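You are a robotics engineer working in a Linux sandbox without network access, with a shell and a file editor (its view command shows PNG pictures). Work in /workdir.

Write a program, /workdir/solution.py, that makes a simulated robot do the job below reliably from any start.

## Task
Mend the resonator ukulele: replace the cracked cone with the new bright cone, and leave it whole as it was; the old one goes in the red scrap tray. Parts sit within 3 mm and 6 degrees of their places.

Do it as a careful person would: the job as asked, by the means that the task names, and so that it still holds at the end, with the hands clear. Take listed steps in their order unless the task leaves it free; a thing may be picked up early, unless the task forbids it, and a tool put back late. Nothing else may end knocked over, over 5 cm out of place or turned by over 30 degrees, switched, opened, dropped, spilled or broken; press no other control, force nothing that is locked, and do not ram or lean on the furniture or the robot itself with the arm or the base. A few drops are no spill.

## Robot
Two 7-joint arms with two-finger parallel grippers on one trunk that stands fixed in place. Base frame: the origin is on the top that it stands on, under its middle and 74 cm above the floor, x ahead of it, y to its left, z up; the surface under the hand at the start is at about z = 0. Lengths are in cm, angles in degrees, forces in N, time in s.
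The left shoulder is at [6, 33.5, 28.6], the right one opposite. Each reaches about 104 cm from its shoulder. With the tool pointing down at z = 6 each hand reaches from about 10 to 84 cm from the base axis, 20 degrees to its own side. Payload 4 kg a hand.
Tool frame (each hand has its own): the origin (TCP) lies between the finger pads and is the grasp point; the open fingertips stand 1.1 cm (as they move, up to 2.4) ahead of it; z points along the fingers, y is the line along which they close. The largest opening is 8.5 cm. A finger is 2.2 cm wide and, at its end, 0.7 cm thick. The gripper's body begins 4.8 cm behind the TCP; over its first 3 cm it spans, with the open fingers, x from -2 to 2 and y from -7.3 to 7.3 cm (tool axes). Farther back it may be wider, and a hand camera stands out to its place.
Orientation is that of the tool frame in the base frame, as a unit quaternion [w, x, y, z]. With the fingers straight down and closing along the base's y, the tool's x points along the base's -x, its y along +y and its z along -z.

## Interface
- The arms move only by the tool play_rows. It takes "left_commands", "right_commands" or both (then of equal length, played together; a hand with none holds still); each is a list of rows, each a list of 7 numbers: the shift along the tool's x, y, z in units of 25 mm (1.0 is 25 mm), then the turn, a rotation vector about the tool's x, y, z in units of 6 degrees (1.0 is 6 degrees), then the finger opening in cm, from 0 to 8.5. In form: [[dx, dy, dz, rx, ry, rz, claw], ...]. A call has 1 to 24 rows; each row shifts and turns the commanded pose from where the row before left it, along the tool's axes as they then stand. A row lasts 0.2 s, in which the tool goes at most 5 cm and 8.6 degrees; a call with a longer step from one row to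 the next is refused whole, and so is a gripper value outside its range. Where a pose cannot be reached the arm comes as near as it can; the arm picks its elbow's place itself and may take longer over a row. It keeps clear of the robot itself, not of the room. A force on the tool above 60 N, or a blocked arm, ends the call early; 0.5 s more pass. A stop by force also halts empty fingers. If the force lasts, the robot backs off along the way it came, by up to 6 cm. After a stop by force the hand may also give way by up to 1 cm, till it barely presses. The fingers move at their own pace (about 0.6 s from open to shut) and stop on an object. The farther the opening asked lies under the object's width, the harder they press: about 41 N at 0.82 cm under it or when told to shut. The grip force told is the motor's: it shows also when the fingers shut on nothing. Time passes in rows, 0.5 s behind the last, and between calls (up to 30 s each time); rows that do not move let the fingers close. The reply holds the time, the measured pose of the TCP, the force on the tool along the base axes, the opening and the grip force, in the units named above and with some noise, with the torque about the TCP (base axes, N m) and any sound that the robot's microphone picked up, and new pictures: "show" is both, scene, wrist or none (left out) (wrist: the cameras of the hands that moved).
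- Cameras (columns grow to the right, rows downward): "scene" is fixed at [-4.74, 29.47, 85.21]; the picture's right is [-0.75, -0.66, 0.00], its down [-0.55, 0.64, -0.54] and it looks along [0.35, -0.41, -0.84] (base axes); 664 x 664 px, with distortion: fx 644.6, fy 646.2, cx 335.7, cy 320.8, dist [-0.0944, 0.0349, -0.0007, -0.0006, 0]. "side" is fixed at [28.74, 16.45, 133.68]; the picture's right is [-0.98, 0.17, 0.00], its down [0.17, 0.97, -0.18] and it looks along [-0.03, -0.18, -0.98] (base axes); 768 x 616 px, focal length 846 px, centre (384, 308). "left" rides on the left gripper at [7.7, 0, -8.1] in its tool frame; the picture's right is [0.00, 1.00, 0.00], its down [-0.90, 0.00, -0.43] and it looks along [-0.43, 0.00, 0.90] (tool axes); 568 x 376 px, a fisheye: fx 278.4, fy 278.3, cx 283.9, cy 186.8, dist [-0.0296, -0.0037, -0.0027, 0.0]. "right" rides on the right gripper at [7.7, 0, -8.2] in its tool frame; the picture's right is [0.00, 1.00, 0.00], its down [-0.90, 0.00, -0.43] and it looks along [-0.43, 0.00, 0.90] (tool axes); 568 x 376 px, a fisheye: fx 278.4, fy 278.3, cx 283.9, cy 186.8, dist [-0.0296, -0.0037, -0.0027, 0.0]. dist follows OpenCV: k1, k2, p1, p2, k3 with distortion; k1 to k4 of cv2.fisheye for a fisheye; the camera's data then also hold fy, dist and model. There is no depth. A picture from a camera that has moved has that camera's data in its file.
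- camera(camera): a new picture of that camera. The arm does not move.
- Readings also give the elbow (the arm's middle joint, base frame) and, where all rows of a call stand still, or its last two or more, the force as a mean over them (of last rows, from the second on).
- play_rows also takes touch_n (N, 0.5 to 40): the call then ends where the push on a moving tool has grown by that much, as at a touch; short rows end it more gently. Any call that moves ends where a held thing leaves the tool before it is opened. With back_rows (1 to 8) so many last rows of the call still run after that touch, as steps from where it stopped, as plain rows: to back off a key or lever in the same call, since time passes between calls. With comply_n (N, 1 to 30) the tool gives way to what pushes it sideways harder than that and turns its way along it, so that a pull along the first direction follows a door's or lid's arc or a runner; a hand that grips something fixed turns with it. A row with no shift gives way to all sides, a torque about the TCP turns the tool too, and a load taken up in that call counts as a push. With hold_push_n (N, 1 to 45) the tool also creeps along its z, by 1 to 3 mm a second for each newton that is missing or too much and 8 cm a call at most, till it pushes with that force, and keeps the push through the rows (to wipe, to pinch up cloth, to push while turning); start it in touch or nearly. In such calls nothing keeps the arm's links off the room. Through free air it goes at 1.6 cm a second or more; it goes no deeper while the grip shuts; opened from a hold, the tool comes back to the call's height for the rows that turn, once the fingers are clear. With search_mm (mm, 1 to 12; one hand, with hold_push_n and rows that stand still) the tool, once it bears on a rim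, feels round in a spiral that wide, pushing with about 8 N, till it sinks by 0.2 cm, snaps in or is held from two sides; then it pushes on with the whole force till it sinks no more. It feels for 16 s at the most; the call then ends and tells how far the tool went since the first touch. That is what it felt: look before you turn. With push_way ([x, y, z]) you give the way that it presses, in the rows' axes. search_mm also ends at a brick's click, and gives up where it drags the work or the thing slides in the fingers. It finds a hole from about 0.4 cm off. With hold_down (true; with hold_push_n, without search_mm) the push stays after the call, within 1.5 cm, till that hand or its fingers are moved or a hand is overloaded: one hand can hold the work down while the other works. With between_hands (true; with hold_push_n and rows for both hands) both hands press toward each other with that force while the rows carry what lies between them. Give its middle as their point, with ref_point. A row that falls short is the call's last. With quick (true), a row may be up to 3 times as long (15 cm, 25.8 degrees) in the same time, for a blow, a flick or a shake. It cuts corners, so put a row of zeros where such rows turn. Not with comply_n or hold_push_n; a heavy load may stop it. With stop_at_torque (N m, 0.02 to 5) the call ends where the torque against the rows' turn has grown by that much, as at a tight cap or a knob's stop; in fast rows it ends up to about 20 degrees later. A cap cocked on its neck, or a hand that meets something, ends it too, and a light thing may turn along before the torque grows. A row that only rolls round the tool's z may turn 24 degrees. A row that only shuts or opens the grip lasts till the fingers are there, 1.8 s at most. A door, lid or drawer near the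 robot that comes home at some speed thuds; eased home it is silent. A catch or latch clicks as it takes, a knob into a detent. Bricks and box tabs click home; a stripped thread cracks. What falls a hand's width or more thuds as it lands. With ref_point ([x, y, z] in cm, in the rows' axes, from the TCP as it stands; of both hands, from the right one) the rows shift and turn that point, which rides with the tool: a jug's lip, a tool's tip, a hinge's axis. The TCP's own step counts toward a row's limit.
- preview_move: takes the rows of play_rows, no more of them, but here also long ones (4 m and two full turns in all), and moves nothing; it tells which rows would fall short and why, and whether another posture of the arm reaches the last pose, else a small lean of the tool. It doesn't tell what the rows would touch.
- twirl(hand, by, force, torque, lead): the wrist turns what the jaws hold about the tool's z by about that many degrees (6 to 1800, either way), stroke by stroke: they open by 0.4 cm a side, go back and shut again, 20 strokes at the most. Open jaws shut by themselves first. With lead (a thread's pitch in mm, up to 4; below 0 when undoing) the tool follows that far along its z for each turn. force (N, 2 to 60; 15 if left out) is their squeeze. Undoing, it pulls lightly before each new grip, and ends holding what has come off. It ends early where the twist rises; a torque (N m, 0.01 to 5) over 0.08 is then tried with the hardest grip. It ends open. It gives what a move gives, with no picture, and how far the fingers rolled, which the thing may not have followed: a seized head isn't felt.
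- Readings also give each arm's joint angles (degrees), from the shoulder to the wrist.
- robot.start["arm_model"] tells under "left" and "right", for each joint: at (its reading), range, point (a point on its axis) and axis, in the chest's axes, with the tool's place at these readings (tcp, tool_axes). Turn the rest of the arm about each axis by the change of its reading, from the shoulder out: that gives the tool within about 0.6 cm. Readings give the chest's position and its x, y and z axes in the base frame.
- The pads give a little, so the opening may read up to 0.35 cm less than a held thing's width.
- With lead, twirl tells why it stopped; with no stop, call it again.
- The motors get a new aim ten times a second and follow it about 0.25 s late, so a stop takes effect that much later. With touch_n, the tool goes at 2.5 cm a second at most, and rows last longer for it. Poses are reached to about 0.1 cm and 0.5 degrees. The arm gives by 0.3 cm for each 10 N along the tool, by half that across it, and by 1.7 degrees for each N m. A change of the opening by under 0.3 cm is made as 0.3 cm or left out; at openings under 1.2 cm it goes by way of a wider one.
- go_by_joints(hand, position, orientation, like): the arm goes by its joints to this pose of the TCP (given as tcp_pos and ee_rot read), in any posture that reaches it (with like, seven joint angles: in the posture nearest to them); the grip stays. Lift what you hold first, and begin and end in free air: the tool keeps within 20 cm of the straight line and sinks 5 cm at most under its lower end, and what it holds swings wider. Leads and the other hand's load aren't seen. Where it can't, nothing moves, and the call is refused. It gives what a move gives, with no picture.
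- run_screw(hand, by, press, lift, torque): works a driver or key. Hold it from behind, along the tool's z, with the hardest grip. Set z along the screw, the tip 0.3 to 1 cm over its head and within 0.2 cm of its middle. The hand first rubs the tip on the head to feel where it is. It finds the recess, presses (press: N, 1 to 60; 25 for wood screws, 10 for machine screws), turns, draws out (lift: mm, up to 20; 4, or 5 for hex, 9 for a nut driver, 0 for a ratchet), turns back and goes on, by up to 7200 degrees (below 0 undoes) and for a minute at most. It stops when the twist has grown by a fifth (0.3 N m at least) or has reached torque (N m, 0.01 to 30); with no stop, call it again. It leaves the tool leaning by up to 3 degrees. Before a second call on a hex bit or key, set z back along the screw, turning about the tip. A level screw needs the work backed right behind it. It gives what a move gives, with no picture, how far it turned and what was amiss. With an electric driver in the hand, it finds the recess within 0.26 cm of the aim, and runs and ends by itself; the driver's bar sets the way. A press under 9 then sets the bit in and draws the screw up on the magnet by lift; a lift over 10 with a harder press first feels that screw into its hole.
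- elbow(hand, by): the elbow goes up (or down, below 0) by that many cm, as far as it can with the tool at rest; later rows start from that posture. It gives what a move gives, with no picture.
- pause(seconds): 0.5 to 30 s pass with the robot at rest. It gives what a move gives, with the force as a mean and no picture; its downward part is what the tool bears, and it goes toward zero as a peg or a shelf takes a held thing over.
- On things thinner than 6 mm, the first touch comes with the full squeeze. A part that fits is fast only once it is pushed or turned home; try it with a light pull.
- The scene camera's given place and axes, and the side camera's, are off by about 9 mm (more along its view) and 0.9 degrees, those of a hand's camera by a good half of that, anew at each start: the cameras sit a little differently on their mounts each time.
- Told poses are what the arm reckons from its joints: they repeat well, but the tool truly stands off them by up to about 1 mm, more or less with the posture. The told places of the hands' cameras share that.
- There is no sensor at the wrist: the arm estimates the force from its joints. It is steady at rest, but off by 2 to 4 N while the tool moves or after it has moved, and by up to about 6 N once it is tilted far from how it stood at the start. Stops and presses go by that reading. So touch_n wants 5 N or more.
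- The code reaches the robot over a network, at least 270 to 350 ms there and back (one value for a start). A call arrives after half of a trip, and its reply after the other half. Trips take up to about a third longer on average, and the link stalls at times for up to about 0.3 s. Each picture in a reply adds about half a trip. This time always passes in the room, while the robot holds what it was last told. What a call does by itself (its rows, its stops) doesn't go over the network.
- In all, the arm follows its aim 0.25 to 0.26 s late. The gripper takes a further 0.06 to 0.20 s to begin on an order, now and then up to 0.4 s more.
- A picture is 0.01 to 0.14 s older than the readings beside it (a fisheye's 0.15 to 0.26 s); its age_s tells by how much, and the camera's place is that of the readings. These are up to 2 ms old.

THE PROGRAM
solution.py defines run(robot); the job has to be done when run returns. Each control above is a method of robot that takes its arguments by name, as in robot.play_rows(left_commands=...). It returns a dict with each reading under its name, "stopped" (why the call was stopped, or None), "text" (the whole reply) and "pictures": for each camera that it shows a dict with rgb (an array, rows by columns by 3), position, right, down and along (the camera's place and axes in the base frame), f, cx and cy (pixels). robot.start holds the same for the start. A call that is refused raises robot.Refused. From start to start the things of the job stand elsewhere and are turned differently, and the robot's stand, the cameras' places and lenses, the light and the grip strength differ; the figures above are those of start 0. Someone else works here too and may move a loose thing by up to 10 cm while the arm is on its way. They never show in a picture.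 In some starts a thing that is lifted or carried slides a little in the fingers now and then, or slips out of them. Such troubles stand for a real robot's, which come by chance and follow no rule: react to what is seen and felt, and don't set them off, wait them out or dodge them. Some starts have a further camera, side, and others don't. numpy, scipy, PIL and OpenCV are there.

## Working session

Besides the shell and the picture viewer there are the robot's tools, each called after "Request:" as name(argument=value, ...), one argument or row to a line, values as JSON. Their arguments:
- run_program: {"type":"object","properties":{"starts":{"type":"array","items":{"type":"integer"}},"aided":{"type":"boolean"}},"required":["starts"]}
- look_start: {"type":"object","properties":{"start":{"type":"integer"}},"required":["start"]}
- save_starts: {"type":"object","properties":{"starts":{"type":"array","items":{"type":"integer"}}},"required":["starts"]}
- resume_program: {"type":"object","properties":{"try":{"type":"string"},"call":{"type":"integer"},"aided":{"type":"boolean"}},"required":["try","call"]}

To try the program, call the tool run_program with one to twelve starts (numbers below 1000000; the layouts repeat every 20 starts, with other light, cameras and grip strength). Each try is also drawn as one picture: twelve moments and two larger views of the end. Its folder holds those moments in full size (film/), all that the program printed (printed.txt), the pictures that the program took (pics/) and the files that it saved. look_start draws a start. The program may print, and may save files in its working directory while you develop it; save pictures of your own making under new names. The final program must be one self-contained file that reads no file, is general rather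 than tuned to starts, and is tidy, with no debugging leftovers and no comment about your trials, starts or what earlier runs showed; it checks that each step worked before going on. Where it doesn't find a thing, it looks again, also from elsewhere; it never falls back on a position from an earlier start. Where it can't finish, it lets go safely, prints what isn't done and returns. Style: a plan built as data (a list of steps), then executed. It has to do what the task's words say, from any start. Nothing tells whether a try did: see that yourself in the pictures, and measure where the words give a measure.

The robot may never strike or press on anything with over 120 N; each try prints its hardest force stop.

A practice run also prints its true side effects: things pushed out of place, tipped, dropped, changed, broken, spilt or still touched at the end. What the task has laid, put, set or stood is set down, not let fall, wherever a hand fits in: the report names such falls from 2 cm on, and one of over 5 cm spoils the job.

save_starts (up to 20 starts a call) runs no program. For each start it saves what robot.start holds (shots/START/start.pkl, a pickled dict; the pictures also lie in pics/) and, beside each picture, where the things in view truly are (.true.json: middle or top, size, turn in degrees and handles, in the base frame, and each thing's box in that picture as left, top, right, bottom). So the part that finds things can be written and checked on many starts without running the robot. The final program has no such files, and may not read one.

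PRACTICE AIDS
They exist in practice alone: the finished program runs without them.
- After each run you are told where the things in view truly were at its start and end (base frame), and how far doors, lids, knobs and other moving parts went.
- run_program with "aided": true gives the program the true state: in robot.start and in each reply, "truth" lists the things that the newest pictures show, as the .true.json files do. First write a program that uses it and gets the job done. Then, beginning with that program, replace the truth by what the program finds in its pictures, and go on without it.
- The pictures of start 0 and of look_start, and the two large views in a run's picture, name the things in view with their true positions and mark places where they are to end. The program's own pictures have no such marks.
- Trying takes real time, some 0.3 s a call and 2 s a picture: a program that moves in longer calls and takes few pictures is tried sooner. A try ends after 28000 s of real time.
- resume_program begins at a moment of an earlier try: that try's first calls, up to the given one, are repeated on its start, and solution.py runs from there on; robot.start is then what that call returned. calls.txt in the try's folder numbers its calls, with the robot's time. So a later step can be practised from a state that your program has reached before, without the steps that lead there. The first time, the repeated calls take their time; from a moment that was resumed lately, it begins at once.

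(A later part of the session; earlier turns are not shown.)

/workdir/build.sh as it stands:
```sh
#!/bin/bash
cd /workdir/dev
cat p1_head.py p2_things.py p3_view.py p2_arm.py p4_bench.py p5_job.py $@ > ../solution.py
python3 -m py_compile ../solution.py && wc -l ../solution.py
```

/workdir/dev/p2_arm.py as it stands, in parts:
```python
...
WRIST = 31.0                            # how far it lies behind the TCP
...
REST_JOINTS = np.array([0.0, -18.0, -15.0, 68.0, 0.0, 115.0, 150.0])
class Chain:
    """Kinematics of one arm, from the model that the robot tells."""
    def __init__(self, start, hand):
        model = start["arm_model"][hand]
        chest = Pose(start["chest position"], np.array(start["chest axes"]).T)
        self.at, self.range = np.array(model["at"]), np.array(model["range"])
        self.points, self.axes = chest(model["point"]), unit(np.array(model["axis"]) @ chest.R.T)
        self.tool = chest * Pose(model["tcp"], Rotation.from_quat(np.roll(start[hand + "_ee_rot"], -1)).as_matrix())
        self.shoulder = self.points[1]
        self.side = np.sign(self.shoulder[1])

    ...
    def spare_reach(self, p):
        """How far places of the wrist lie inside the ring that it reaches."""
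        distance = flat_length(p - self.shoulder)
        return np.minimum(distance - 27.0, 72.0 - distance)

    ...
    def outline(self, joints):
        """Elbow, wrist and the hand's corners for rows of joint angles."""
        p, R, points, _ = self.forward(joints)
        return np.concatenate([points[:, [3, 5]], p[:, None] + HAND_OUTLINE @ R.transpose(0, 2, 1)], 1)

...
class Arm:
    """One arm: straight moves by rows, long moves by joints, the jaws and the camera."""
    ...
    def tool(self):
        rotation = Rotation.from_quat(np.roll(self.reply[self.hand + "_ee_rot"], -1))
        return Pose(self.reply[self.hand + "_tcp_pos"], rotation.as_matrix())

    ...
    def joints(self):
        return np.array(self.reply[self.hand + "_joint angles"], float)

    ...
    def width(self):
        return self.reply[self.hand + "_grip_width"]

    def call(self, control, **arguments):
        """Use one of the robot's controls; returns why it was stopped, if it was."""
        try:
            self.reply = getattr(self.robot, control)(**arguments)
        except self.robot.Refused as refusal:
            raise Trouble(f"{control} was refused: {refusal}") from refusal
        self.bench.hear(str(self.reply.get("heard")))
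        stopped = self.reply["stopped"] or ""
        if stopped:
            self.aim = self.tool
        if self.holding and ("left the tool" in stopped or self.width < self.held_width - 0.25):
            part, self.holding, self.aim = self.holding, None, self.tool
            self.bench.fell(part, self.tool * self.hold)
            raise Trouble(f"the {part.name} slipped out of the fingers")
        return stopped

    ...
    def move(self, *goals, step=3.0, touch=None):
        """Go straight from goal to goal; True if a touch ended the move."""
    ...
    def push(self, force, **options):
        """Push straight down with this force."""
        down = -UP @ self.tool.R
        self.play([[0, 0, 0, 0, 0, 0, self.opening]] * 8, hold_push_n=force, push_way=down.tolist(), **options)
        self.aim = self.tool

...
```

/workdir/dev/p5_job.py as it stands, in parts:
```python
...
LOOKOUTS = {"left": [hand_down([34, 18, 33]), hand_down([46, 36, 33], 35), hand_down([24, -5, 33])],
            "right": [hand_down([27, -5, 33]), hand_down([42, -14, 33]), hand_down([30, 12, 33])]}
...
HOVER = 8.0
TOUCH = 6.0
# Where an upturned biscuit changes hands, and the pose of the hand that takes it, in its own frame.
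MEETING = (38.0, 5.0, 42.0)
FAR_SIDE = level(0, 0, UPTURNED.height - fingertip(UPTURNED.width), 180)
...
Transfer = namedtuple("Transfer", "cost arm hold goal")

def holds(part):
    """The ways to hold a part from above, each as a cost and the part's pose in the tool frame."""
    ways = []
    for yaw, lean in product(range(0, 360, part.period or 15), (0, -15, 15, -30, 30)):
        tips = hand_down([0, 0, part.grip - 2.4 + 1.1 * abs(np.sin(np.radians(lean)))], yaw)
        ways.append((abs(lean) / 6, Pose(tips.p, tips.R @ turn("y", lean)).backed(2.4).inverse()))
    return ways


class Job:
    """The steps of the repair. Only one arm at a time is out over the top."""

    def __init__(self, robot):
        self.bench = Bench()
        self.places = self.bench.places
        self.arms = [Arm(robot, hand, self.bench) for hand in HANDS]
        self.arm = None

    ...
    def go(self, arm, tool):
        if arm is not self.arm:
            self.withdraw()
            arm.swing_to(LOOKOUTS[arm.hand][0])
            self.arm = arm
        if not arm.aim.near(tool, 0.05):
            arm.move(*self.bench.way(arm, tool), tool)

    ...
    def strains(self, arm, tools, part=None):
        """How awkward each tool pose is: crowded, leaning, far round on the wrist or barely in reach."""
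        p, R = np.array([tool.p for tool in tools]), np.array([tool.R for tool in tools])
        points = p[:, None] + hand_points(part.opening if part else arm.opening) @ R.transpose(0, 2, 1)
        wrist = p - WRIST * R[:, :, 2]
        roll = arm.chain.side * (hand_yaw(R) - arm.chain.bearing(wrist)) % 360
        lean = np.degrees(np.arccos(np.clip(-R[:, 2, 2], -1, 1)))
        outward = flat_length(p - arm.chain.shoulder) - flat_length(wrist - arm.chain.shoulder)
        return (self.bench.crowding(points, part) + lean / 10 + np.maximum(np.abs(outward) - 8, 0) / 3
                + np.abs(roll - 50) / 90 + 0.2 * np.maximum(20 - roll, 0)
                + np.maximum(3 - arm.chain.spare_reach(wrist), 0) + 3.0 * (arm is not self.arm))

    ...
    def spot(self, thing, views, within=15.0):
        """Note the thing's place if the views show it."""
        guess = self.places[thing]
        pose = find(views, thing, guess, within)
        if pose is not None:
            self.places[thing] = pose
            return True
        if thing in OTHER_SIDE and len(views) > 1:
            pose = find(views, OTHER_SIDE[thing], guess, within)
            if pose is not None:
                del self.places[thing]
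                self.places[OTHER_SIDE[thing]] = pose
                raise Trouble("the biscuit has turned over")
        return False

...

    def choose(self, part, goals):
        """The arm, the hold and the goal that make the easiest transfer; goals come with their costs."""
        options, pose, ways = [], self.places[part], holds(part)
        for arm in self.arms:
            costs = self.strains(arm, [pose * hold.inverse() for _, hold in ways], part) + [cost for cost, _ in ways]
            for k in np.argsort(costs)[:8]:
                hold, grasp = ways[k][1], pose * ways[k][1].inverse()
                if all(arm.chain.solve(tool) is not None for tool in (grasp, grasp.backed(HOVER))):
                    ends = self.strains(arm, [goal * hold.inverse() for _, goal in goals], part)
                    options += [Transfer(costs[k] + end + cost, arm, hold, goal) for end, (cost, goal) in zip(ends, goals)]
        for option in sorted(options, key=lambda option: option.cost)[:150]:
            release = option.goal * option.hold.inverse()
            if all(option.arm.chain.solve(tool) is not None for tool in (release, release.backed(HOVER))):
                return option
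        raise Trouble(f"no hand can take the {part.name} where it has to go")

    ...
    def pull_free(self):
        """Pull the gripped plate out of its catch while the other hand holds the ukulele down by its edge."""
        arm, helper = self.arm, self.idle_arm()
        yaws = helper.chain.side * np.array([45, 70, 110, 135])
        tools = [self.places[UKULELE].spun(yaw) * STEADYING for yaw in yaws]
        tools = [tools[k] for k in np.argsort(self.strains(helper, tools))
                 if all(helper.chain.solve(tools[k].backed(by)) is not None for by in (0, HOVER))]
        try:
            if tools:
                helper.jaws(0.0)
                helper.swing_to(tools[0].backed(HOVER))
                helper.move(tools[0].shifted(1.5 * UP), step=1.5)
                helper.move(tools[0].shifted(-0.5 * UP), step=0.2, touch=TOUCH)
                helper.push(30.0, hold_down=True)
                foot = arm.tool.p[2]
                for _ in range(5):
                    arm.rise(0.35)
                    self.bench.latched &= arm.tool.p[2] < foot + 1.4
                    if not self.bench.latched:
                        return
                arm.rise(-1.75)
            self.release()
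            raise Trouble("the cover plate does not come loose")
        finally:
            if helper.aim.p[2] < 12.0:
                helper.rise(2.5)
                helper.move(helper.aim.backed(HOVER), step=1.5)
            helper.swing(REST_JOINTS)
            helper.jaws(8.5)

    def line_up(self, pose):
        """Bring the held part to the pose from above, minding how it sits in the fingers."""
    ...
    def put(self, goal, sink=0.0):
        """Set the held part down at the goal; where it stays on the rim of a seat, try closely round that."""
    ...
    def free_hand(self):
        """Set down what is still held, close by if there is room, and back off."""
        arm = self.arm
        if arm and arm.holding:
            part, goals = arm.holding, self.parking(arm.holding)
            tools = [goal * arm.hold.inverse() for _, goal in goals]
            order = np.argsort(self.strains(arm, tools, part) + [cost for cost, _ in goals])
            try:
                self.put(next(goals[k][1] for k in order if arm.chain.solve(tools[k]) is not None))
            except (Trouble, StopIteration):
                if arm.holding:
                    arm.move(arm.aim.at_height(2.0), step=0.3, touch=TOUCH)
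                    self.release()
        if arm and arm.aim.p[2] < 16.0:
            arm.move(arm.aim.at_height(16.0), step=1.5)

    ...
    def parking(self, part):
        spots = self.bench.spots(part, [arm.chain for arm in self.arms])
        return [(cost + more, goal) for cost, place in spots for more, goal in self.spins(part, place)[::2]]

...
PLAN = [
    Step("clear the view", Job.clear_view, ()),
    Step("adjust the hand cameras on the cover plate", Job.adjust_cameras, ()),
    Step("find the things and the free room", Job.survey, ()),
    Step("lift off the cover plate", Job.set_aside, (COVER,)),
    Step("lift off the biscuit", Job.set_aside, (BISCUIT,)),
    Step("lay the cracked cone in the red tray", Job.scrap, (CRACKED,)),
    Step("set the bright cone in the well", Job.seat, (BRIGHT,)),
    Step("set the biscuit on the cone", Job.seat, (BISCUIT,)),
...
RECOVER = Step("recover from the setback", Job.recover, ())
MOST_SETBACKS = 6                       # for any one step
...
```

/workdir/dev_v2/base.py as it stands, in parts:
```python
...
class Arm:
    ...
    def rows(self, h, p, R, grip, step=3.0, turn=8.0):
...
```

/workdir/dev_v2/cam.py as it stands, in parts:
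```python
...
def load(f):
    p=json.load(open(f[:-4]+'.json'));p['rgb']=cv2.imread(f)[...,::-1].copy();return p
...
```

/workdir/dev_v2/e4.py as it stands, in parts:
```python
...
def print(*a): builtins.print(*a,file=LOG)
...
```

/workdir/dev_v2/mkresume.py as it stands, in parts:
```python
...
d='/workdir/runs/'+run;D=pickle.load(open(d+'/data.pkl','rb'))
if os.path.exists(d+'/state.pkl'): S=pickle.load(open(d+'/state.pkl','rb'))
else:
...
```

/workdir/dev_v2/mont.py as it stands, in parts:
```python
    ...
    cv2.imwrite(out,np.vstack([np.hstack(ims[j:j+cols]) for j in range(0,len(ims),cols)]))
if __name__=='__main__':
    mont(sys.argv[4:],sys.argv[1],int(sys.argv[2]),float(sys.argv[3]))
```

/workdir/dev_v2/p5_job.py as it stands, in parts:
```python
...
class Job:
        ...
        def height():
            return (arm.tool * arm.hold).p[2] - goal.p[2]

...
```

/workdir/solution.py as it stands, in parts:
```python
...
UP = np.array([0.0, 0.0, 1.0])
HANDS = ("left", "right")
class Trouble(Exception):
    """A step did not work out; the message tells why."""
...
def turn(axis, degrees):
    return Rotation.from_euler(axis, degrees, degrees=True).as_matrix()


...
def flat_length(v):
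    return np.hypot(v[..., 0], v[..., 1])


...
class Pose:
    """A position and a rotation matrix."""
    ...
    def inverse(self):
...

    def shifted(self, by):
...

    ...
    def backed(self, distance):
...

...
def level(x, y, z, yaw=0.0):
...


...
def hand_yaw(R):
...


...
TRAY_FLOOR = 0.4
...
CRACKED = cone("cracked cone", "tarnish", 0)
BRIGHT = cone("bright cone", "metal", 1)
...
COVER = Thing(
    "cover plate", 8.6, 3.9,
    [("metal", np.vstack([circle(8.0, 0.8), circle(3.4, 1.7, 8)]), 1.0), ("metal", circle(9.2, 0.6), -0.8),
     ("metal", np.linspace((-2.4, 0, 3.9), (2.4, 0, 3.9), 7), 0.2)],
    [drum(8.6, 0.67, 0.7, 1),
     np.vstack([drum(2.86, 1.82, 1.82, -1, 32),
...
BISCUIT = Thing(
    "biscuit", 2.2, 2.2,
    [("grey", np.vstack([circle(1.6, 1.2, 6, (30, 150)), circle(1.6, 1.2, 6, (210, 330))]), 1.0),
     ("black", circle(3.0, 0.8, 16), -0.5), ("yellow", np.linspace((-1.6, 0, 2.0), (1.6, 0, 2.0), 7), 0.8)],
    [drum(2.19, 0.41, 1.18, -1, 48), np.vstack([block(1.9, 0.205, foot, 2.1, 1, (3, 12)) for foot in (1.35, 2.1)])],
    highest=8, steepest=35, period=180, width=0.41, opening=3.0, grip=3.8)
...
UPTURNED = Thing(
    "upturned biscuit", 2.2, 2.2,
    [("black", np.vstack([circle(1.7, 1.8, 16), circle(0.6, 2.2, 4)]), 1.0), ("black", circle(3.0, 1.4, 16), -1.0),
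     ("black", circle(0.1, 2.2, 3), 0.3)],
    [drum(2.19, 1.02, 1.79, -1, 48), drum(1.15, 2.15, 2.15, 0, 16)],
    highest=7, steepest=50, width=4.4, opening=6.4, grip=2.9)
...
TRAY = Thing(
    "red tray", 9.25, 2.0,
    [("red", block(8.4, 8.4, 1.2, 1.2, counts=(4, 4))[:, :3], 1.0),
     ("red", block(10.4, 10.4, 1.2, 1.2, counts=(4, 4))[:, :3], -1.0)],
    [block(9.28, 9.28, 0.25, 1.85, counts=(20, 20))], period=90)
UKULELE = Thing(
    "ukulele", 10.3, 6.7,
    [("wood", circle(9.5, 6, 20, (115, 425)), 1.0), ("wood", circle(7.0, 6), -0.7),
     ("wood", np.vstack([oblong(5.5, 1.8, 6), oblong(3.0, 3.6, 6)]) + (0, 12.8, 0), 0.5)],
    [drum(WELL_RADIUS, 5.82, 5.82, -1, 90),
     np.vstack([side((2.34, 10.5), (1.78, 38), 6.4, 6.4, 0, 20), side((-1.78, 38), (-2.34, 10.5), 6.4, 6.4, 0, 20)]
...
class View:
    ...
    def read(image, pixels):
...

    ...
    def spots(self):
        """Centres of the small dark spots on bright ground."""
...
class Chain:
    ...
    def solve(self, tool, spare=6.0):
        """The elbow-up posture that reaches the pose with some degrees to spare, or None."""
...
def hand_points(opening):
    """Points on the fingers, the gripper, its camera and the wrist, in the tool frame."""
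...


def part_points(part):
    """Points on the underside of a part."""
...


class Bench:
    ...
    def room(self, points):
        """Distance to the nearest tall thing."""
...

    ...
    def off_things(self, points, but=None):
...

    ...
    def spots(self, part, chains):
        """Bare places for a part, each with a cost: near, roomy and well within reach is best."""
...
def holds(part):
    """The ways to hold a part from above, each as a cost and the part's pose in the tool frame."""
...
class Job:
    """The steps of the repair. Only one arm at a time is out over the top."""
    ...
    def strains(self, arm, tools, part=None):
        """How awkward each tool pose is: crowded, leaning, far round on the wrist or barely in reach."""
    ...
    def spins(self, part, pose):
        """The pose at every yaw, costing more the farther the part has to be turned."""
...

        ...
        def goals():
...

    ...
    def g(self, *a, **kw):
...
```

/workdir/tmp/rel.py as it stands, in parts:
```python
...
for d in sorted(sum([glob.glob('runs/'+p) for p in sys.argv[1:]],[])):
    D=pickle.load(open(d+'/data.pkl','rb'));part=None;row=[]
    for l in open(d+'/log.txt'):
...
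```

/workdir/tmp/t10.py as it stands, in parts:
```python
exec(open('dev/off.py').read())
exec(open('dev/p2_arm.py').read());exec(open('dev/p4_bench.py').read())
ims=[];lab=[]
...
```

View /workdir/runs/026_start121/film.png

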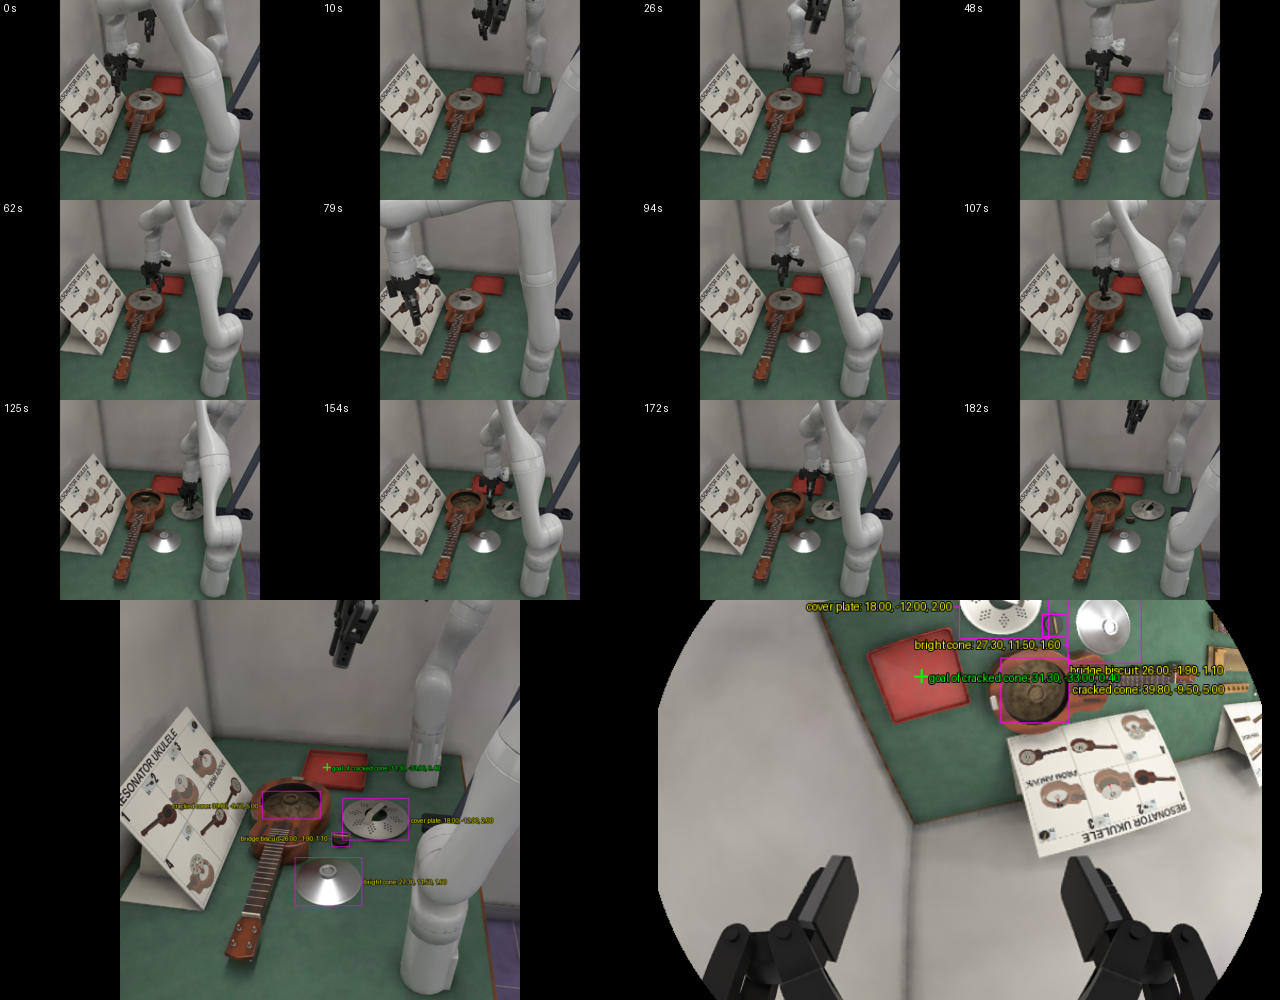

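```bash
cd /workdir; ./build.sh >/dev/null; cat > dev/off3.py <<'E'
import sys,pickle,types,time,numpy as np
sys.path.insert(0,'/workdir')
from solution import *
np.set_printoptions(precision=2,suppress=True,linewidth=200)
THINGS=(COVER,BISCUIT,UPTURNED,CRACKED,BRIGHT,TRAY,UKULELE)
def job_at(run,k=-1):
    d='/workdir/runs/'+run;D=pickle.load(open(d+'/data.pkl','rb'));S=pickle.load(open(d+'/state.pkl','rb'))
    job=Job(types.SimpleNamespace(start=S['start']));job.bench.rooms=S['rooms']
    for t in THINGS:
        if t.name in D[k]['places']: job.places[t]=Pose(*D[k]['places'][t.name])
    job.arm=job.arms[HANDS.index(D[k]['hand'])]
    return job,D
E
cat > tmp/t1.py <<'E'
sys=__import__('sys');sys.path.insert(0,'dev')
from off3 import *
job,D=job_at('026_start121')
part=CRACKED;goals=job.spins(part,job.places[TRAY].p+TRAY_FLOOR*UP)
pose,ways=job.places[part],holds(part)
for arm in job.arms:
    print(arm.hand,arm.chain.shoulder)
    costs=job.strains(arm,[pose*h.inverse() for _,h in ways],part)+[c for c,_ in ways]
    for k in np.argsort(costs)[:8]:
        hold=ways[k][1];g=pose*hold.inverse()
        ends=job.strains(arm,[goal*hold.inverse() for _,goal in goals],part);j=np.argmin(ends);r=goals[j][1]*hold.inverse()
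        print(f'{costs[k]:.1f} yaw {hand_yaw(g.R):.0f} lean {180-hold.tilt:.0f}',arm.chain.solve(g) is not None,f'{ends[j]:.1f} {np.sort(ends)[12]:.1f}',arm.chain.solve(r),arm.chain.solve(r.backed(8)), flat_length(r.p-arm.chain.shoulder))
E
python3 tmp/t1.py
```

```text
left [ 6.07 33.52 28.56]
0.0 yaw -0 lean 0 True 2.4 4.1 [ 68.95  71.93   0.12  28.74  -0.06  79.36 126.21] None 71.34981317142791
0.1 yaw -15 lean 0 True 2.4 4.1 [ 68.95  71.93   0.12  28.74  -0.06  79.36 126.21] None 71.34981317142791
0.2 yaw 15 lean 0 True 2.4 4.1 [ 68.95  71.93   0.12  28.74  -0.06  79.36 126.21] None 71.34981317142791
0.3 yaw -30 lean 0 True 2.4 4.1 [ 68.95  71.93   0.12  28.74  -0.06  79.36 126.21] None 71.34981317142791
0.4 yaw 30 lean 0 True 2.4 4.1 [ 68.95  71.93   0.12  28.74  -0.06  79.36 126.21] None 71.34981317142791
0.5 yaw 45 lean 0 True 2.4 4.1 [ 68.95  71.93   0.12  28.74  -0.06  79.36 126.21] None 71.34981317142791
0.7 yaw 60 lean 0 True 2.4 4.1 [ 68.95  71.93   0.12  28.74  -0.06  79.36 126.21] None 71.34981317142791
0.9 yaw 75 lean 0 True 2.4 4.1 [ 68.95  71.93   0.12  28.74  -0.06  79.36 126.21] None 71.34981317142791
right [  5.64 -33.4   28.56]
3.0 yaw -15 lean 0 True 7.3 8.9 None [ -0.74  10.79  -0.06 135.34   0.05  33.89 135.54] 25.752265597895548
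3.2 yaw -30 lean 0 True 7.3 8.9 None [ -0.74  10.79  -0.06 135.34   0.05  33.89 135.54] 25.752265597895548
3.2 yaw -0 lean 0 True 7.3 8.9 None [ -0.74  10.79  -0.06 135.34   0.05  33.89 135.54] 25.752265597895548
3.3 yaw -45 lean 0 True 7.3 8.9 None [ -0.74  10.79  -0.06 135.34   0.05  33.89 135.54] 25.752265597895548
3.4 yaw 15 lean 0 True 7.3 8.9 None [ -0.74  10.79  -0.06 135.34   0.05  33.89 135.54] 25.752265597895548
3.5 yaw -60 lean 0 True 7.3 8.9 None [ -0.74  10.79  -0.06 135.34   0.05  33.89 135.54] 25.752265597895548
3.7 yaw -75 lean 0 True 7.3 8.9 None [ -0.74  10.79  -0.06 135.34   0.05  33.89 135.54] 25.752265597895548
3.8 yaw -90 lean 0 True 7.3 8.9 None [ -0.74  10.79  -0.06 135.34   0.05  33.89 135.54] 25.752265597895548
```

```bash
cd /workdir; python3 - <<'E'
def sub(f,a,b):
    s=open(f).read(); assert s.count(a)==1,(f,a,s.count(a)); open(f,'w').write(s.replace(a,b))
def between(f,a,b,new):
    s=open(f).read(); i=s.index(a); j=s.index(b,i); open(f,'w').write(s[:i]+new+s[j:])
J='dev/p5_job.py'
between(J,'def holds(part):','class Job','''def holds(part, lean):
    """The ways to hold a part from above with the hand at this lean, as its poses in the tool frame."""
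    tips = (part.grip - 2.4 + 1.1 * abs(np.sin(np.radians(lean)))) * UP
    return [Pose(tips, turn("z", yaw) @ turn("y", 180 + lean)).backed(2.4).inverse()
            for yaw in range(0, 360, part.period or 15)]


def reaches(arm, tool):
    """Whether the arm gets to the pose and can back off from it."""
    return all(arm.chain.solve(tool.backed(by)) is not None for by in (0.0, HOVER))


''')
between(J,'        options, pose, ways = [], self.places[part], holds(part)','        raise Trouble(f"no hand can take','''        options, pose = [], self.places[part]
        for arm, lean in product(self.arms, LEANS):
            ways = holds(part, lean)
            costs = self.strains(arm, [pose * hold.inverse() for hold in ways], part) + abs(lean) / 6
            for k in np.argsort(costs)[:6]:
                ends = self.endings(arm, part, ways[k], goals)
                options += [Transfer(costs[k] + cost, arm, ways[k], goal) for cost, goal in ends[:5]]
        for option in sorted(options, key=lambda option: option.cost):
            if all(reaches(option.arm, end * option.hold.inverse()) for end in (pose, option.goal)):
                return option
''')
sub(J,'''    def choose(self, part, goals):
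        """The arm, the hold and the goal that make the easiest transfer; goals come with their costs."""
''','''    def endings(self, arm, part, hold, goals):
        """The goals, best first, with the strain of setting the part down there added to their costs."""
        tool = hold.inverse()
        costs = self.strains(arm, [goal * tool for _, goal in goals], part) + [cost for cost, _ in goals]
        return [(costs[k], goals[k][1]) for k in np.argsort(costs)]

    def choose(self, part, goals):
        """The arm, the hold and the goal that make the easiest transfer."""
''')
between(J,'            part, goals = arm.holding, self.parking(arm.holding)','            except (Trouble, StopIteration)','''            try:
                goals = self.endings(arm, arm.holding, arm.hold, self.parking(arm.holding))
                self.put(next(goal for _, goal in goals if reaches(arm, goal * arm.hold.inverse())))
''')
sub(J,'''        tools = [tools[k] for k in np.argsort(self.strains(helper, tools))
                 if all(helper.chain.solve(tools[k].backed(by)) is not None for by in (0, HOVER))]
''','''        tools = [tools[k] for k in np.argsort(self.strains(helper, tools)) if reaches(helper, tools[k])]
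''')
sub(J,'np.maximum(3 - arm.chain.spare_reach(wrist), 0) + 3.0','np.maximum(3 - arm.chain.spare_reach(wrist), 0) ** 2 / 2 + 3.0')
sub(J,'TOUCH = 6.0\n','TOUCH = 6.0\nLEANS = (0, -15, 15, -30, 30)\n')
sub('dev/p2_arm.py','72.0 - distance','71.0 - distance')
E
./build.sh
cat > dev/mc.py <<'E'
"""Kinematic Monte Carlo: fake robot, perfect perception, random shoves and drops."""
import sys,glob,copy,pickle,types,time,io,contextlib,traceback,numpy as np
sys.path.insert(0,'/workdir')
import solution as S
from solution import *
np.set_printoptions(precision=1,suppress=True,linewidth=200)
RUNS=sorted(glob.glob('/workdir/runs/02[6-9]_*/state.pkl')+glob.glob('/workdir/runs/0[3-9]*_*/state.pkl'))
THINGS=(COVER,BISCUIT,CRACKED,BRIGHT,TRAY,UKULELE)
def load(f):
    D=pickle.load(open(f.replace('state','data'),'rb'));St=pickle.load(open(f,'rb'))
    P=next(x['places'] for x in D if 'bright cone' in x['places'] and 'red tray' in x['places'] and np.hypot(*(x['places']['bright cone'][0]-x['places']['ukulele'][0])[:2])>10)
    return St,{t:Pose(*P[t.name]) for t in THINGS}
CASES={}
for f in RUNS:
    try: CASES[f.split('/')[-2]]=load(f)
    except Exception as e: pass
class Fake:
    class Refused(Exception): pass
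    def __init__(s,start,rng):
        s.start=start;s.rng=rng;s.notes=[];s.q={h:REST_JOINTS.copy() for h in HANDS};s.ch={h:Chain(start,h) for h in HANDS}
        s.pose={h:s.ch[h].pose(REST_JOINTS) for h in HANDS};s.w={h:8.5 for h in HANDS};s.rows=0;s.out=0
    def reply(s,stopped=None,heard=None):
        r=dict(stopped=stopped,heard=heard)
        for h in HANDS:
            r[h+'_tcp_pos']=s.pose[h].p;r[h+'_ee_rot']=np.roll(Rotation.from_matrix(s.pose[h].R).as_quat(),1);r[h+'_joint angles']=s.q[h];r[h+'_grip_width']=s.w[h]
        return r
    def note(s,m):
        if not s.notes or s.notes[-1][:22]!=m[:22]: s.notes.append(m+' @'+s.step)
    def play_rows(s,left_commands=None,right_commands=None,**kw):
        h='left' if left_commands else 'right';rows=left_commands or right_commands;arm=s.job.arms[HANDS.index(h)];b=s.job.bench
        for k,row in enumerate(rows):
            new=s.pose[h]*Pose(np.array(row[:3])*2.5,Rotation.from_rotvec(np.array(row[3:6])*6,degrees=True).as_matrix());s.rows+=1
            if np.abs(row[:6]).max()>.4 and k%2==0 or k==len(rows)-1:
                q=s.ch[h].solve(new,0.0)
                if q is None: s.note(f'UNREACH {h} {new.p} lean {180-new.tilt:.0f} d {flat_length(new.backed(WRIST).p-s.ch[h].shoulder):.1f}');return s.reply()
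                if np.abs(q-s.q[h]).max()>100: s.note(f'JUMP {h} {s.q[h]} {q}')
                s.q[h]=q
                if h=='right':
                    y=s.ch[h].outline(q)[0,:,1].min()-5-(b.places[UKULELE].p[1]-39.5)
                    if y<0: s.note(f'WALL {y:.1f} {new.p}')
                pts=new(hand_points(max(s.w[h],0)))
                if arm.holding: pts=np.vstack([pts,(new*arm.hold)(part_points(arm.holding))])
                if np.abs(row[:3]).max()>.7:
                    tall=np.minimum(1.0-b.room(pts),26.5-pts[:,2]).max()
                    if tall>0.5: s.note(f'TALL {h} {new.p} {tall:.1f}')
                    low=(b.height(pts,-.5,arm.holding)-pts[:,2]).max()
                    if low>0.3: s.note(f'LOW {h} {new.p} {low:.1f}')
            s.pose[h]=new
            if arm.holding and np.abs(row[:2]).max()>.4 and s.rng.random()<s.drop:
                s.w[h]=0;s.note(f'drop {arm.holding.name} {new.p}');s.dropped=arm.holding;return s.reply('left the tool')
        o=rows[-1][6];s.w[h]=o if o>0 else s.want
        return s.reply(heard='snap' if kw.get('hold_push_n') and not kw.get('hold_down') else None)
    def go_by_joints(s,hand,position,orientation,like):
        s.q[hand]=np.array(like);s.pose[hand]=s.ch[hand].pose(like);return s.reply()
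def trial(name,seed,verbose=False):
    rng=np.random.default_rng(seed);St,P=CASES[name];start=copy.deepcopy(St['start'])
    for h in HANDS:
        d=np.r_[rng.normal(0,.4,2),0];m=start['arm_model'][h];m['point']=(np.array(m['point'])+d).tolist();m['tcp']=(np.array(m['tcp'])+d).tolist()
    R=Fake(start,rng);job=Job(R);R.job=job;R.want=0;R.step='';R.drop=rng.choice([0,.01]);R.dropped=None
    for a in job.arms: a.reply=R.reply();a.aim=a.tool;a.look=lambda:None
    job.places.update(P);job.bench.rooms=St['rooms'];b=job.bench;job.go(job.arms[0],LOOKOUTS['left'][2]);shoves=[rng.random()<.7,rng.random()<.3]
    def free(t,p): return b.room(p[None])[0]>t.radius-.5 and b.off_things(p[None],t)[0]>t.radius-.3 and p[0]>8
    def spot(t,views,within=15):
        if t is R.dropped:
            R.dropped=None;p=job.places[t].p
            for _ in range(200):
                q=np.r_[p[:2]+rng.normal(0,3 if t.radius<3 else 2,2),0]
                if free(t,q): job.places[t]=level(*q,rng.uniform(-180,180) if t.radius<3 else job.places[t].yaw+rng.normal(0,10));break
            else: job.places[t]=level(*b.spots(t,[a.chain for a in job.arms])[0][1],job.places[t].yaw)
            if t is BISCUIT and rng.random()<.3: job.places[UPTURNED]=job.places.pop(t);R.note('upturned');raise Trouble('turned over')
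        elif t in (BRIGHT,COVER,BISCUIT) and job.places[t].p[2]<1 and len(views)==2 and any(shoves) and rng.random()<.5:
            shoves[shoves.index(True)]=False
            for _ in range(30):
                a=rng.uniform(0,7);q=job.places[t].p+rng.uniform(5,10)*np.array([np.cos(a),np.sin(a),0])
                if free(t,q): job.places[t]=level(*q,job.places[t].yaw+rng.uniform(-30,30));R.note(f'shove {t.name} {q}');break
        return True
    job.spot=spot;job.check_grip=lambda:None;job.seated=lambda p,v:True;S.find=lambda v,t,g,w=0:g
    def lower(goal,sink):
        job.line_up(goal.shifted((sink+1)*UP));job.arm.move(goal*job.arm.hold.inverse(),step=.2);return 0.
    job.lower=lower
    for a in job.arms:
        def grip(part,pose,a=a):
            R.want=part.width;b.latched&=part is not COVER;out=Arm.grip(a,part,pose);R.want=0;return out
        a.grip=grip
    ch=job.choose
    def choose(part,goals):
        o=ch(part,goals)
        if o.cost>22 or verbose: R.note(f'COST {o.cost:.0f} {part.name} {job.places[part].p} -> {o.goal.p} {o.arm.hand} lean {180-o.hold.tilt:.0f}')
        return o
    job.choose=choose
    todo,n=list(PLAN[3:]),Counter()
    while todo and MOST_SETBACKS not in n.values():
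        step=todo[0];R.step=step.words[:22]
        try: step.action(job,*step.things);todo.pop(0)
        except Trouble as e:
            n[step]+=1
            if 'slipped' not in str(e) and 'turned over' not in str(e): R.note('!! '+str(e))
            if step is not RECOVER: todo.insert(0,RECOVER)
    return not todo,R.notes
if __name__=='__main__':
    names=sorted(CASES);a,b=int(sys.argv[1]),int(sys.argv[2])
    for seed in range(a,b):
        name=sys.argv[3] if len(sys.argv)>3 else names[seed%len(names)];t=time.time()
        try: ok,notes=trial(name,seed,len(sys.argv)>3)
        except Exception: ok,notes=False,['CRASH '+traceback.format_exc()[-500:]]
        bad=any(n.split()[0].isupper() or n[0]=='!' for n in notes)
        print(seed,name,'ok' if ok else 'FAIL',f'{time.time()-t:.0f}s',*(['\n    '+n for n in notes[:12 if len(sys.argv)<4 else 60]] if bad or not ok else []),flush=True)
E
export OMP_NUM_THREADS=1; (timeout 500 python3 dev/mc.py 0 24 > tmp/mc_a.txt &  timeout 500 python3 dev/mc.py 24 48 > tmp/mc_b.txt; wait); cat tmp/mc_a.txt tmp/mc_b.txt | grep -vE "ok [0-9]+s$" | cut -c1-170 | head -70; cat tmp/mc_?.txt | grep -c " ok "
```

```text
1436 ../solution.py
0 026_start106 FAIL 2s
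1 026_start112 FAIL 2s
2 026_start114 FAIL 2s
3 026_start115 FAIL 2s
4 026_start116 FAIL 2s
5 026_start117 FAIL 2s
6 026_start118 FAIL 2s
7 026_start119 FAIL 2s
8 026_start120 FAIL 2s
9 026_start121 FAIL 2s
10 026_start122 FAIL 2s
11 026_start123 FAIL 2s
12 026_start106 FAIL 2s
13 026_start112 FAIL 2s
14 026_start114 FAIL 2s
15 026_start115 FAIL 2s
16 026_start116 FAIL 2s
17 026_start117 FAIL 2s
18 026_start118 FAIL 2s
19 026_start119 FAIL 2s
20 026_start120 FAIL 2s
21 026_start121 FAIL 2s
22 026_start122 FAIL 2s
23 026_start123 FAIL 2s
24 026_start106 FAIL 2s
25 026_start112 FAIL 2s
26 026_start114 FAIL 2s
27 026_start115 FAIL 2s
28 026_start116 FAIL 2s
29 026_start117 FAIL 2s
30 026_start118 FAIL 2s
31 026_start119 FAIL 2s
32 026_start120 FAIL 2s
33 026_start121 FAIL 2s
34 026_start122 FAIL 2s
35 026_start123 FAIL 2s
36 026_start106 FAIL 2s
37 026_start112 FAIL 2s
38 026_start114 FAIL 2s
39 026_start115 FAIL 2s
40 026_start116 FAIL 2s
41 026_start117 FAIL 2s
42 026_start118 FAIL 2s
43 026_start119 FAIL 2s
44 026_start120 FAIL 2s
45 026_start121 FAIL 2s
46 026_start122 FAIL 2s
47 026_start123 FAIL 2s
0
```

```bash
cd /workdir; sed -i 's/s.w\[h\]=o if o>0 else s.want/s.w[h]=o if o>0 else s.want or (s.w[h] if arm.holding else 0)/' dev/mc.py
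cat > tmp/mc.sh <<'E'
#!/bin/bash
cd /workdir; export OMP_NUM_THREADS=1 OPENBLAS_NUM_THREADS=1; m=$(( ($1+$2)/2 ))
timeout ${3:-550} python3 dev/mc.py $1 $m > tmp/mc_a.txt & timeout ${3:-550} python3 dev/mc.py $m $2 > tmp/mc_b.txt; wait
echo ok $(cat tmp/mc_?.txt | grep -c " ok ") fail $(cat tmp/mc_?.txt | grep -c " FAIL ")
cat tmp/mc_?.txt | grep -E "^    " | awk '{print $1}' | sort | uniq -c | tr '\n' ' '; echo
E
chmod +x tmp/mc.sh; tmp/mc.sh 0 60; cat tmp/mc_?.txt | grep -vE "ok [0-9]+s$" | cut -c1-150 | head -60
```

```text
ok 60 fail 0
      7 TALL       7 WALL       7 drop       4 shove 
10 026_start122 ok 3s 
    shove bright cone [15.6  7.8  0. ] @set the bright cone in 
    TALL left [11.9  4.5 12.5] 1.0 @set the bright cone in
18 026_start118 ok 5s 
    drop biscuit [ 41.  -10.   12.5] @lift off the biscuit 
    shove biscuit [ 55.2 -22.2   0. ] @lift off the biscuit 
    TALL right [ 47.  -18.4  14.4] 1.0 @lift off the biscuit 
    TALL right [ 50.7 -24.4  11.8] 1.0 @lift off the biscuit 
    TALL right [ 55.3 -27.2  11.8] 1.0 @lift off the biscuit 
    TALL right [ 48.5 -25.5  11.8] 1.0 @lift off the biscuit 
    TALL right [ 53.  -23.3  11.8] 1.0 @lift off the biscuit 
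    drop biscuit [ 46.2 -27.4   7.3] @lift off the biscuit
32 026_start120 ok 5s 
    drop cover plate [38.8 16.5 13.2] @lift off the cover pla 
    drop cracked cone [ 37.8 -12.5  13.1] @lay the cracked cone i 
    WALL -0.6 [ 55.  -32.8  14.1] @lay the cracked cone i 
    WALL -1.3 [ 56.3 -33.5  13.2] @lay the cracked cone i 
    WALL -1.1 [ 56.  -33.3  11.1] @lay the cracked cone i 
    WALL -0.8 [ 55.4 -32.9   8.4] @lay the cracked cone i 
    WALL -0.6 [ 55.1 -32.7   7.1] @lay the cracked cone i 
    WALL -0.5 [ 55.  -32.6   6.6] @lay the cracked cone i 
    WALL -0.2 [ 54.5 -32.3   4.7] @lay the cracked cone i
50 026_start114 ok 6s 
    drop biscuit [ 29.6 -11.5  12.5] @lift off the biscuit 
    shove bright cone [22.1 21.1  0. ] @set the bright cone in 
    shove biscuit [ 11.2 -15.1  -0. ] @set the biscuit on the 
    TALL left [ 11.2 -15.1  11.8] 1.0 @set the biscuit on the 
    drop cover plate [34.1 13.9 13.2] @put the cover plate ba 
    drop cover plate [33.1 -6.4 14.8] @put the cover plate ba
```

```bash
cd /workdir; tmp/mc.sh 100 360 560; cat tmp/mc_?.txt | grep -E "FAIL|UNREACH|JUMP|CRASH|LOW|!!|COST" | cut -c1-170 | head -50
```

```text
ok 260 fail 0
      2 JUMP      11 TALL     120 WALL      40 drop      26 shove       7 upturned 
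    JUMP right [   3.8   21.1    0.3  124.2  -92.9   88.1 -124.7] [ 12.1  21.8   0.1 122.8  80.2 -83.1  55.2] @recover from the setba 
    JUMP right [   3.6   20.4    0.3  125.4  -92.8   88.2 -124.2] [ 12.1  21.1   0.1 124.1  80.  -83.2  55.7] @recover from the setba 
```

```bash
cd /workdir; python3 - <<'E'
import re
cur=None;rows=[]
for f in ('tmp/mc_a.txt','tmp/mc_b.txt'):
    for l in open(f):
        if not l.startswith(' '): cur=dict(h=l.strip(),w=[],t=[],ev=[]);rows.append(cur)
        elif 'WALL' in l: cur['w'].append((float(l.split()[1]),l.strip()))
        elif 'TALL' in l: cur['t'].append(l.strip())
        else: cur['ev'].append(l.strip()[:44])
for r in rows:
    if r['w']: print(r['h'][:18],min(r['w'])[1],r['ev'][-2:])
for r in rows:
    if r['t']: print(r['h'][:18],r['t'][0],r['ev'][-1:])
E
```

```text
114 026_start118 o WALL -1.1 [ 56.1 -33.7  12.4] @lay the cracked cone i ['drop cracked cone [ 36.4 -17.6  13.2] @lay t', 'shove bright cone [23.6 21.  -0. ] @set the ']
125 026_start117 o WALL -1.1 [ 56.  -33.8  12.4] @lay the cracked cone i ['drop cover plate [38.7 13.3 13.2] @lift off ', 'drop cracked cone [ 35.  -21.9  13.2] @lay t']
133 026_start112 o WALL -1.3 [ 56.3 -33.4  12.4] @lay the cracked cone i ['drop cracked cone [ 33.9 -24.1  13.2] @lay t', 'drop cracked cone [ 31.8 -28.4   8.7] @lay t']
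153 026_start121 o WALL -2.7 [ 50.5 -40.1  12.5] @put the cover plate ba ['drop cover plate [ 34.2 -10.   14.8] @lift o', 'drop cover plate [ 49.  -36.2  10. ] @put th']
155 026_start123 o WALL -2.0 [ 23.7 -25.8  58.5] @recover from the setba ['upturned @lift off the biscuit', 'shove biscuit [24.6  1.6  0. ] @lift off the']
197 026_start117 o WALL -1.3 [ 56.3 -33.5  12.4] @lay the cracked cone i ['drop cover plate [39.5 -1.1 14.8] @lift off ', 'drop cracked cone [38.9 -8.4 13.2] @lay the ']
204 026_start106 o WALL -1.3 [ 35.9 -33.6  11.8] @set the biscuit on the ['shove biscuit [ 43.8 -23.2   0. ] @set the b', 'shove cover plate [48.7 46.2  0. ] @put the ']
212 026_start120 o WALL -1.8 [ 24.4 -25.6  58.5] @recover from the setba ['shove biscuit [27.1 -2.2 -0. ] @lift off the', 'drop cracked cone [ 38.3 -12.8  13.4] @lay t']
220 026_start116 o WALL -2.8 [ 50.9 -34.8  12.4] @lay the cracked cone i ['drop cracked cone [39.1 -7.3 13.1] @lay the ', 'drop cover plate [25.6 -2.4 13.2] @put the c']
228 026_start106 o WALL -2.0 [ 23.9 -25.9  58.5] @recover from the setba ['shove biscuit [ 32.7 -26.1  -0. ] @lift off ', 'drop cover plate [31.7 16.  13.2] @put the c']
245 026_start117 o WALL -1.3 [ 56.3 -33.4  12.4] @lay the cracked cone i ['shove cover plate [61.2 45.4  0. ] @lift off', 'drop cracked cone [39.2 -7.1 13.2] @lay the ']
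246 026_start118 o WALL -1.2 [ 56.3 -33.4  12.4] @lay the cracked cone i ['drop cracked cone [39.4 -5.9 13.1] @lay the ', 'shove biscuit [ 49. -15.   0.] @set the bisc']
248 026_start120 o WALL -1.3 [ 56.3 -33.4  13.2] @lay the cracked cone i ['drop cracked cone [ 33.9 -24.   13.1] @lay t', 'drop cracked cone [ 37.6 -29.    8.7] @lay t']
260 026_start120 o WALL -1.3 [ 56.1 -33.6  12.4] @lay the cracked cone i ['drop cracked cone [ 37.3 -14.3  13.1] @lay t', 'shove biscuit [ 30.9 -13.3   0. ] @set the b']
261 026_start121 o WALL -1.1 [ 42.4 -37.1   8.7] @lay the cracked cone i ['drop cracked cone [ 32.3 -22.2  13.4] @lay t']
269 026_start117 o WALL -1.2 [ 56.1 -33.7  12.4] @lay the cracked cone i ['shove bright cone [19.1 11.  -0. ] @set the ', 'drop cover plate [49.  34.8 13.2] @put the c']
274 026_start122 o WALL -2.3 [ 50.3 -39.3  13.2] @lay the cracked cone i ['shove cover plate [51.8 33.8  0. ] @lift off', 'drop cracked cone [ 26.4 -33.1   8.5] @lay t']
284 026_start120 o WALL -1.8 [ 23.6 -25.6  58.5] @recover from the setba ['upturned @lift off the biscuit', 'shove bright cone [29.1 21.5  0.1] @set the ']
303 026_start115 o WALL -1.9 [ 23.6 -25.7  58.5] @recover from the setba ['JUMP right [   3.6   20.4    0.3  125.4  -92', 'shove biscuit [ 22.1 -12.5  -0. ] @lift off ']
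330 026_start118 o WALL -4.8 [ 44.1 -36.6  11.8] @set the biscuit on the ['shove biscuit [ 46.6 -27.8   0. ] @set the b', 'shove biscuit [ 44.1 -36.6   0. ] @set the b']
344 026_start120 o WALL -1.3 [ 56.3 -33.5  13.2] @lay the cracked cone i ['drop cracked cone [ 37.8 -12.5  13.1] @lay t', 'drop biscuit [32.5 -5.8 12.5] @set the biscu']
348 026_start106 o WALL -2.0 [ 23.7 -25.8  58.5] @recover from the setba ['shove bright cone [13.8 11.2  0.1] @set the ', 'drop bright cone [22.3  2.8 13.1] @set the b']
103 026_start119 o TALL left [52.3 27.5 12.5] 1.0 @lift off the cover pla ['shove biscuit [25.1  8.3  0. ] @set the bisc']
199 026_start119 o TALL left [53.2 30.7  7.9] 1.0 @lift off the cover pla ['shove biscuit [28.6  1.5  0. ] @set the bisc']
204 026_start106 o TALL right [ 43.8 -23.2  11.8] 1.0 @set the biscuit on the ['shove cover plate [48.7 46.2  0. ] @put the ']
240 026_start106 o TALL right [ 39.1 -19.   12. ] 0.5 @set the biscuit on the ['shove biscuit [ 41.1 -19.5   0. ] @set the b']
245 026_start117 o TALL right [ 58.9 -29.2  12.4] 0.8 @lay the cracked cone i ['drop cracked cone [39.2 -7.1 13.2] @lay the ']
246 026_start118 o TALL right [ 49.  -15.    6.9] 0.7 @set the biscuit on the ['shove biscuit [ 49. -15.   0.] @set the bisc']
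274 026_start122 o TALL right [ 50.3 -35.3  12.4] 1.0 @lay the cracked cone i ['drop cracked cone [ 26.4 -33.1   8.5] @lay t']
288 026_start106 o TALL right [ 40.8 -23.6  11.8] 1.0 @set the biscuit on the ['shove biscuit [ 41.7 -21.7   0. ] @set the b']
314 026_start114 o TALL left [15.2  4.2 12.5] 0.8 @set the bright cone in ['shove cover plate [53.1 29.8 -0. ] @put the ']
336 026_start106 o TALL left [47.7 27.9 12.5] 1.0 @put the cover plate ba ['shove cover plate [46.3 32.7  0. ] @put the ']
```

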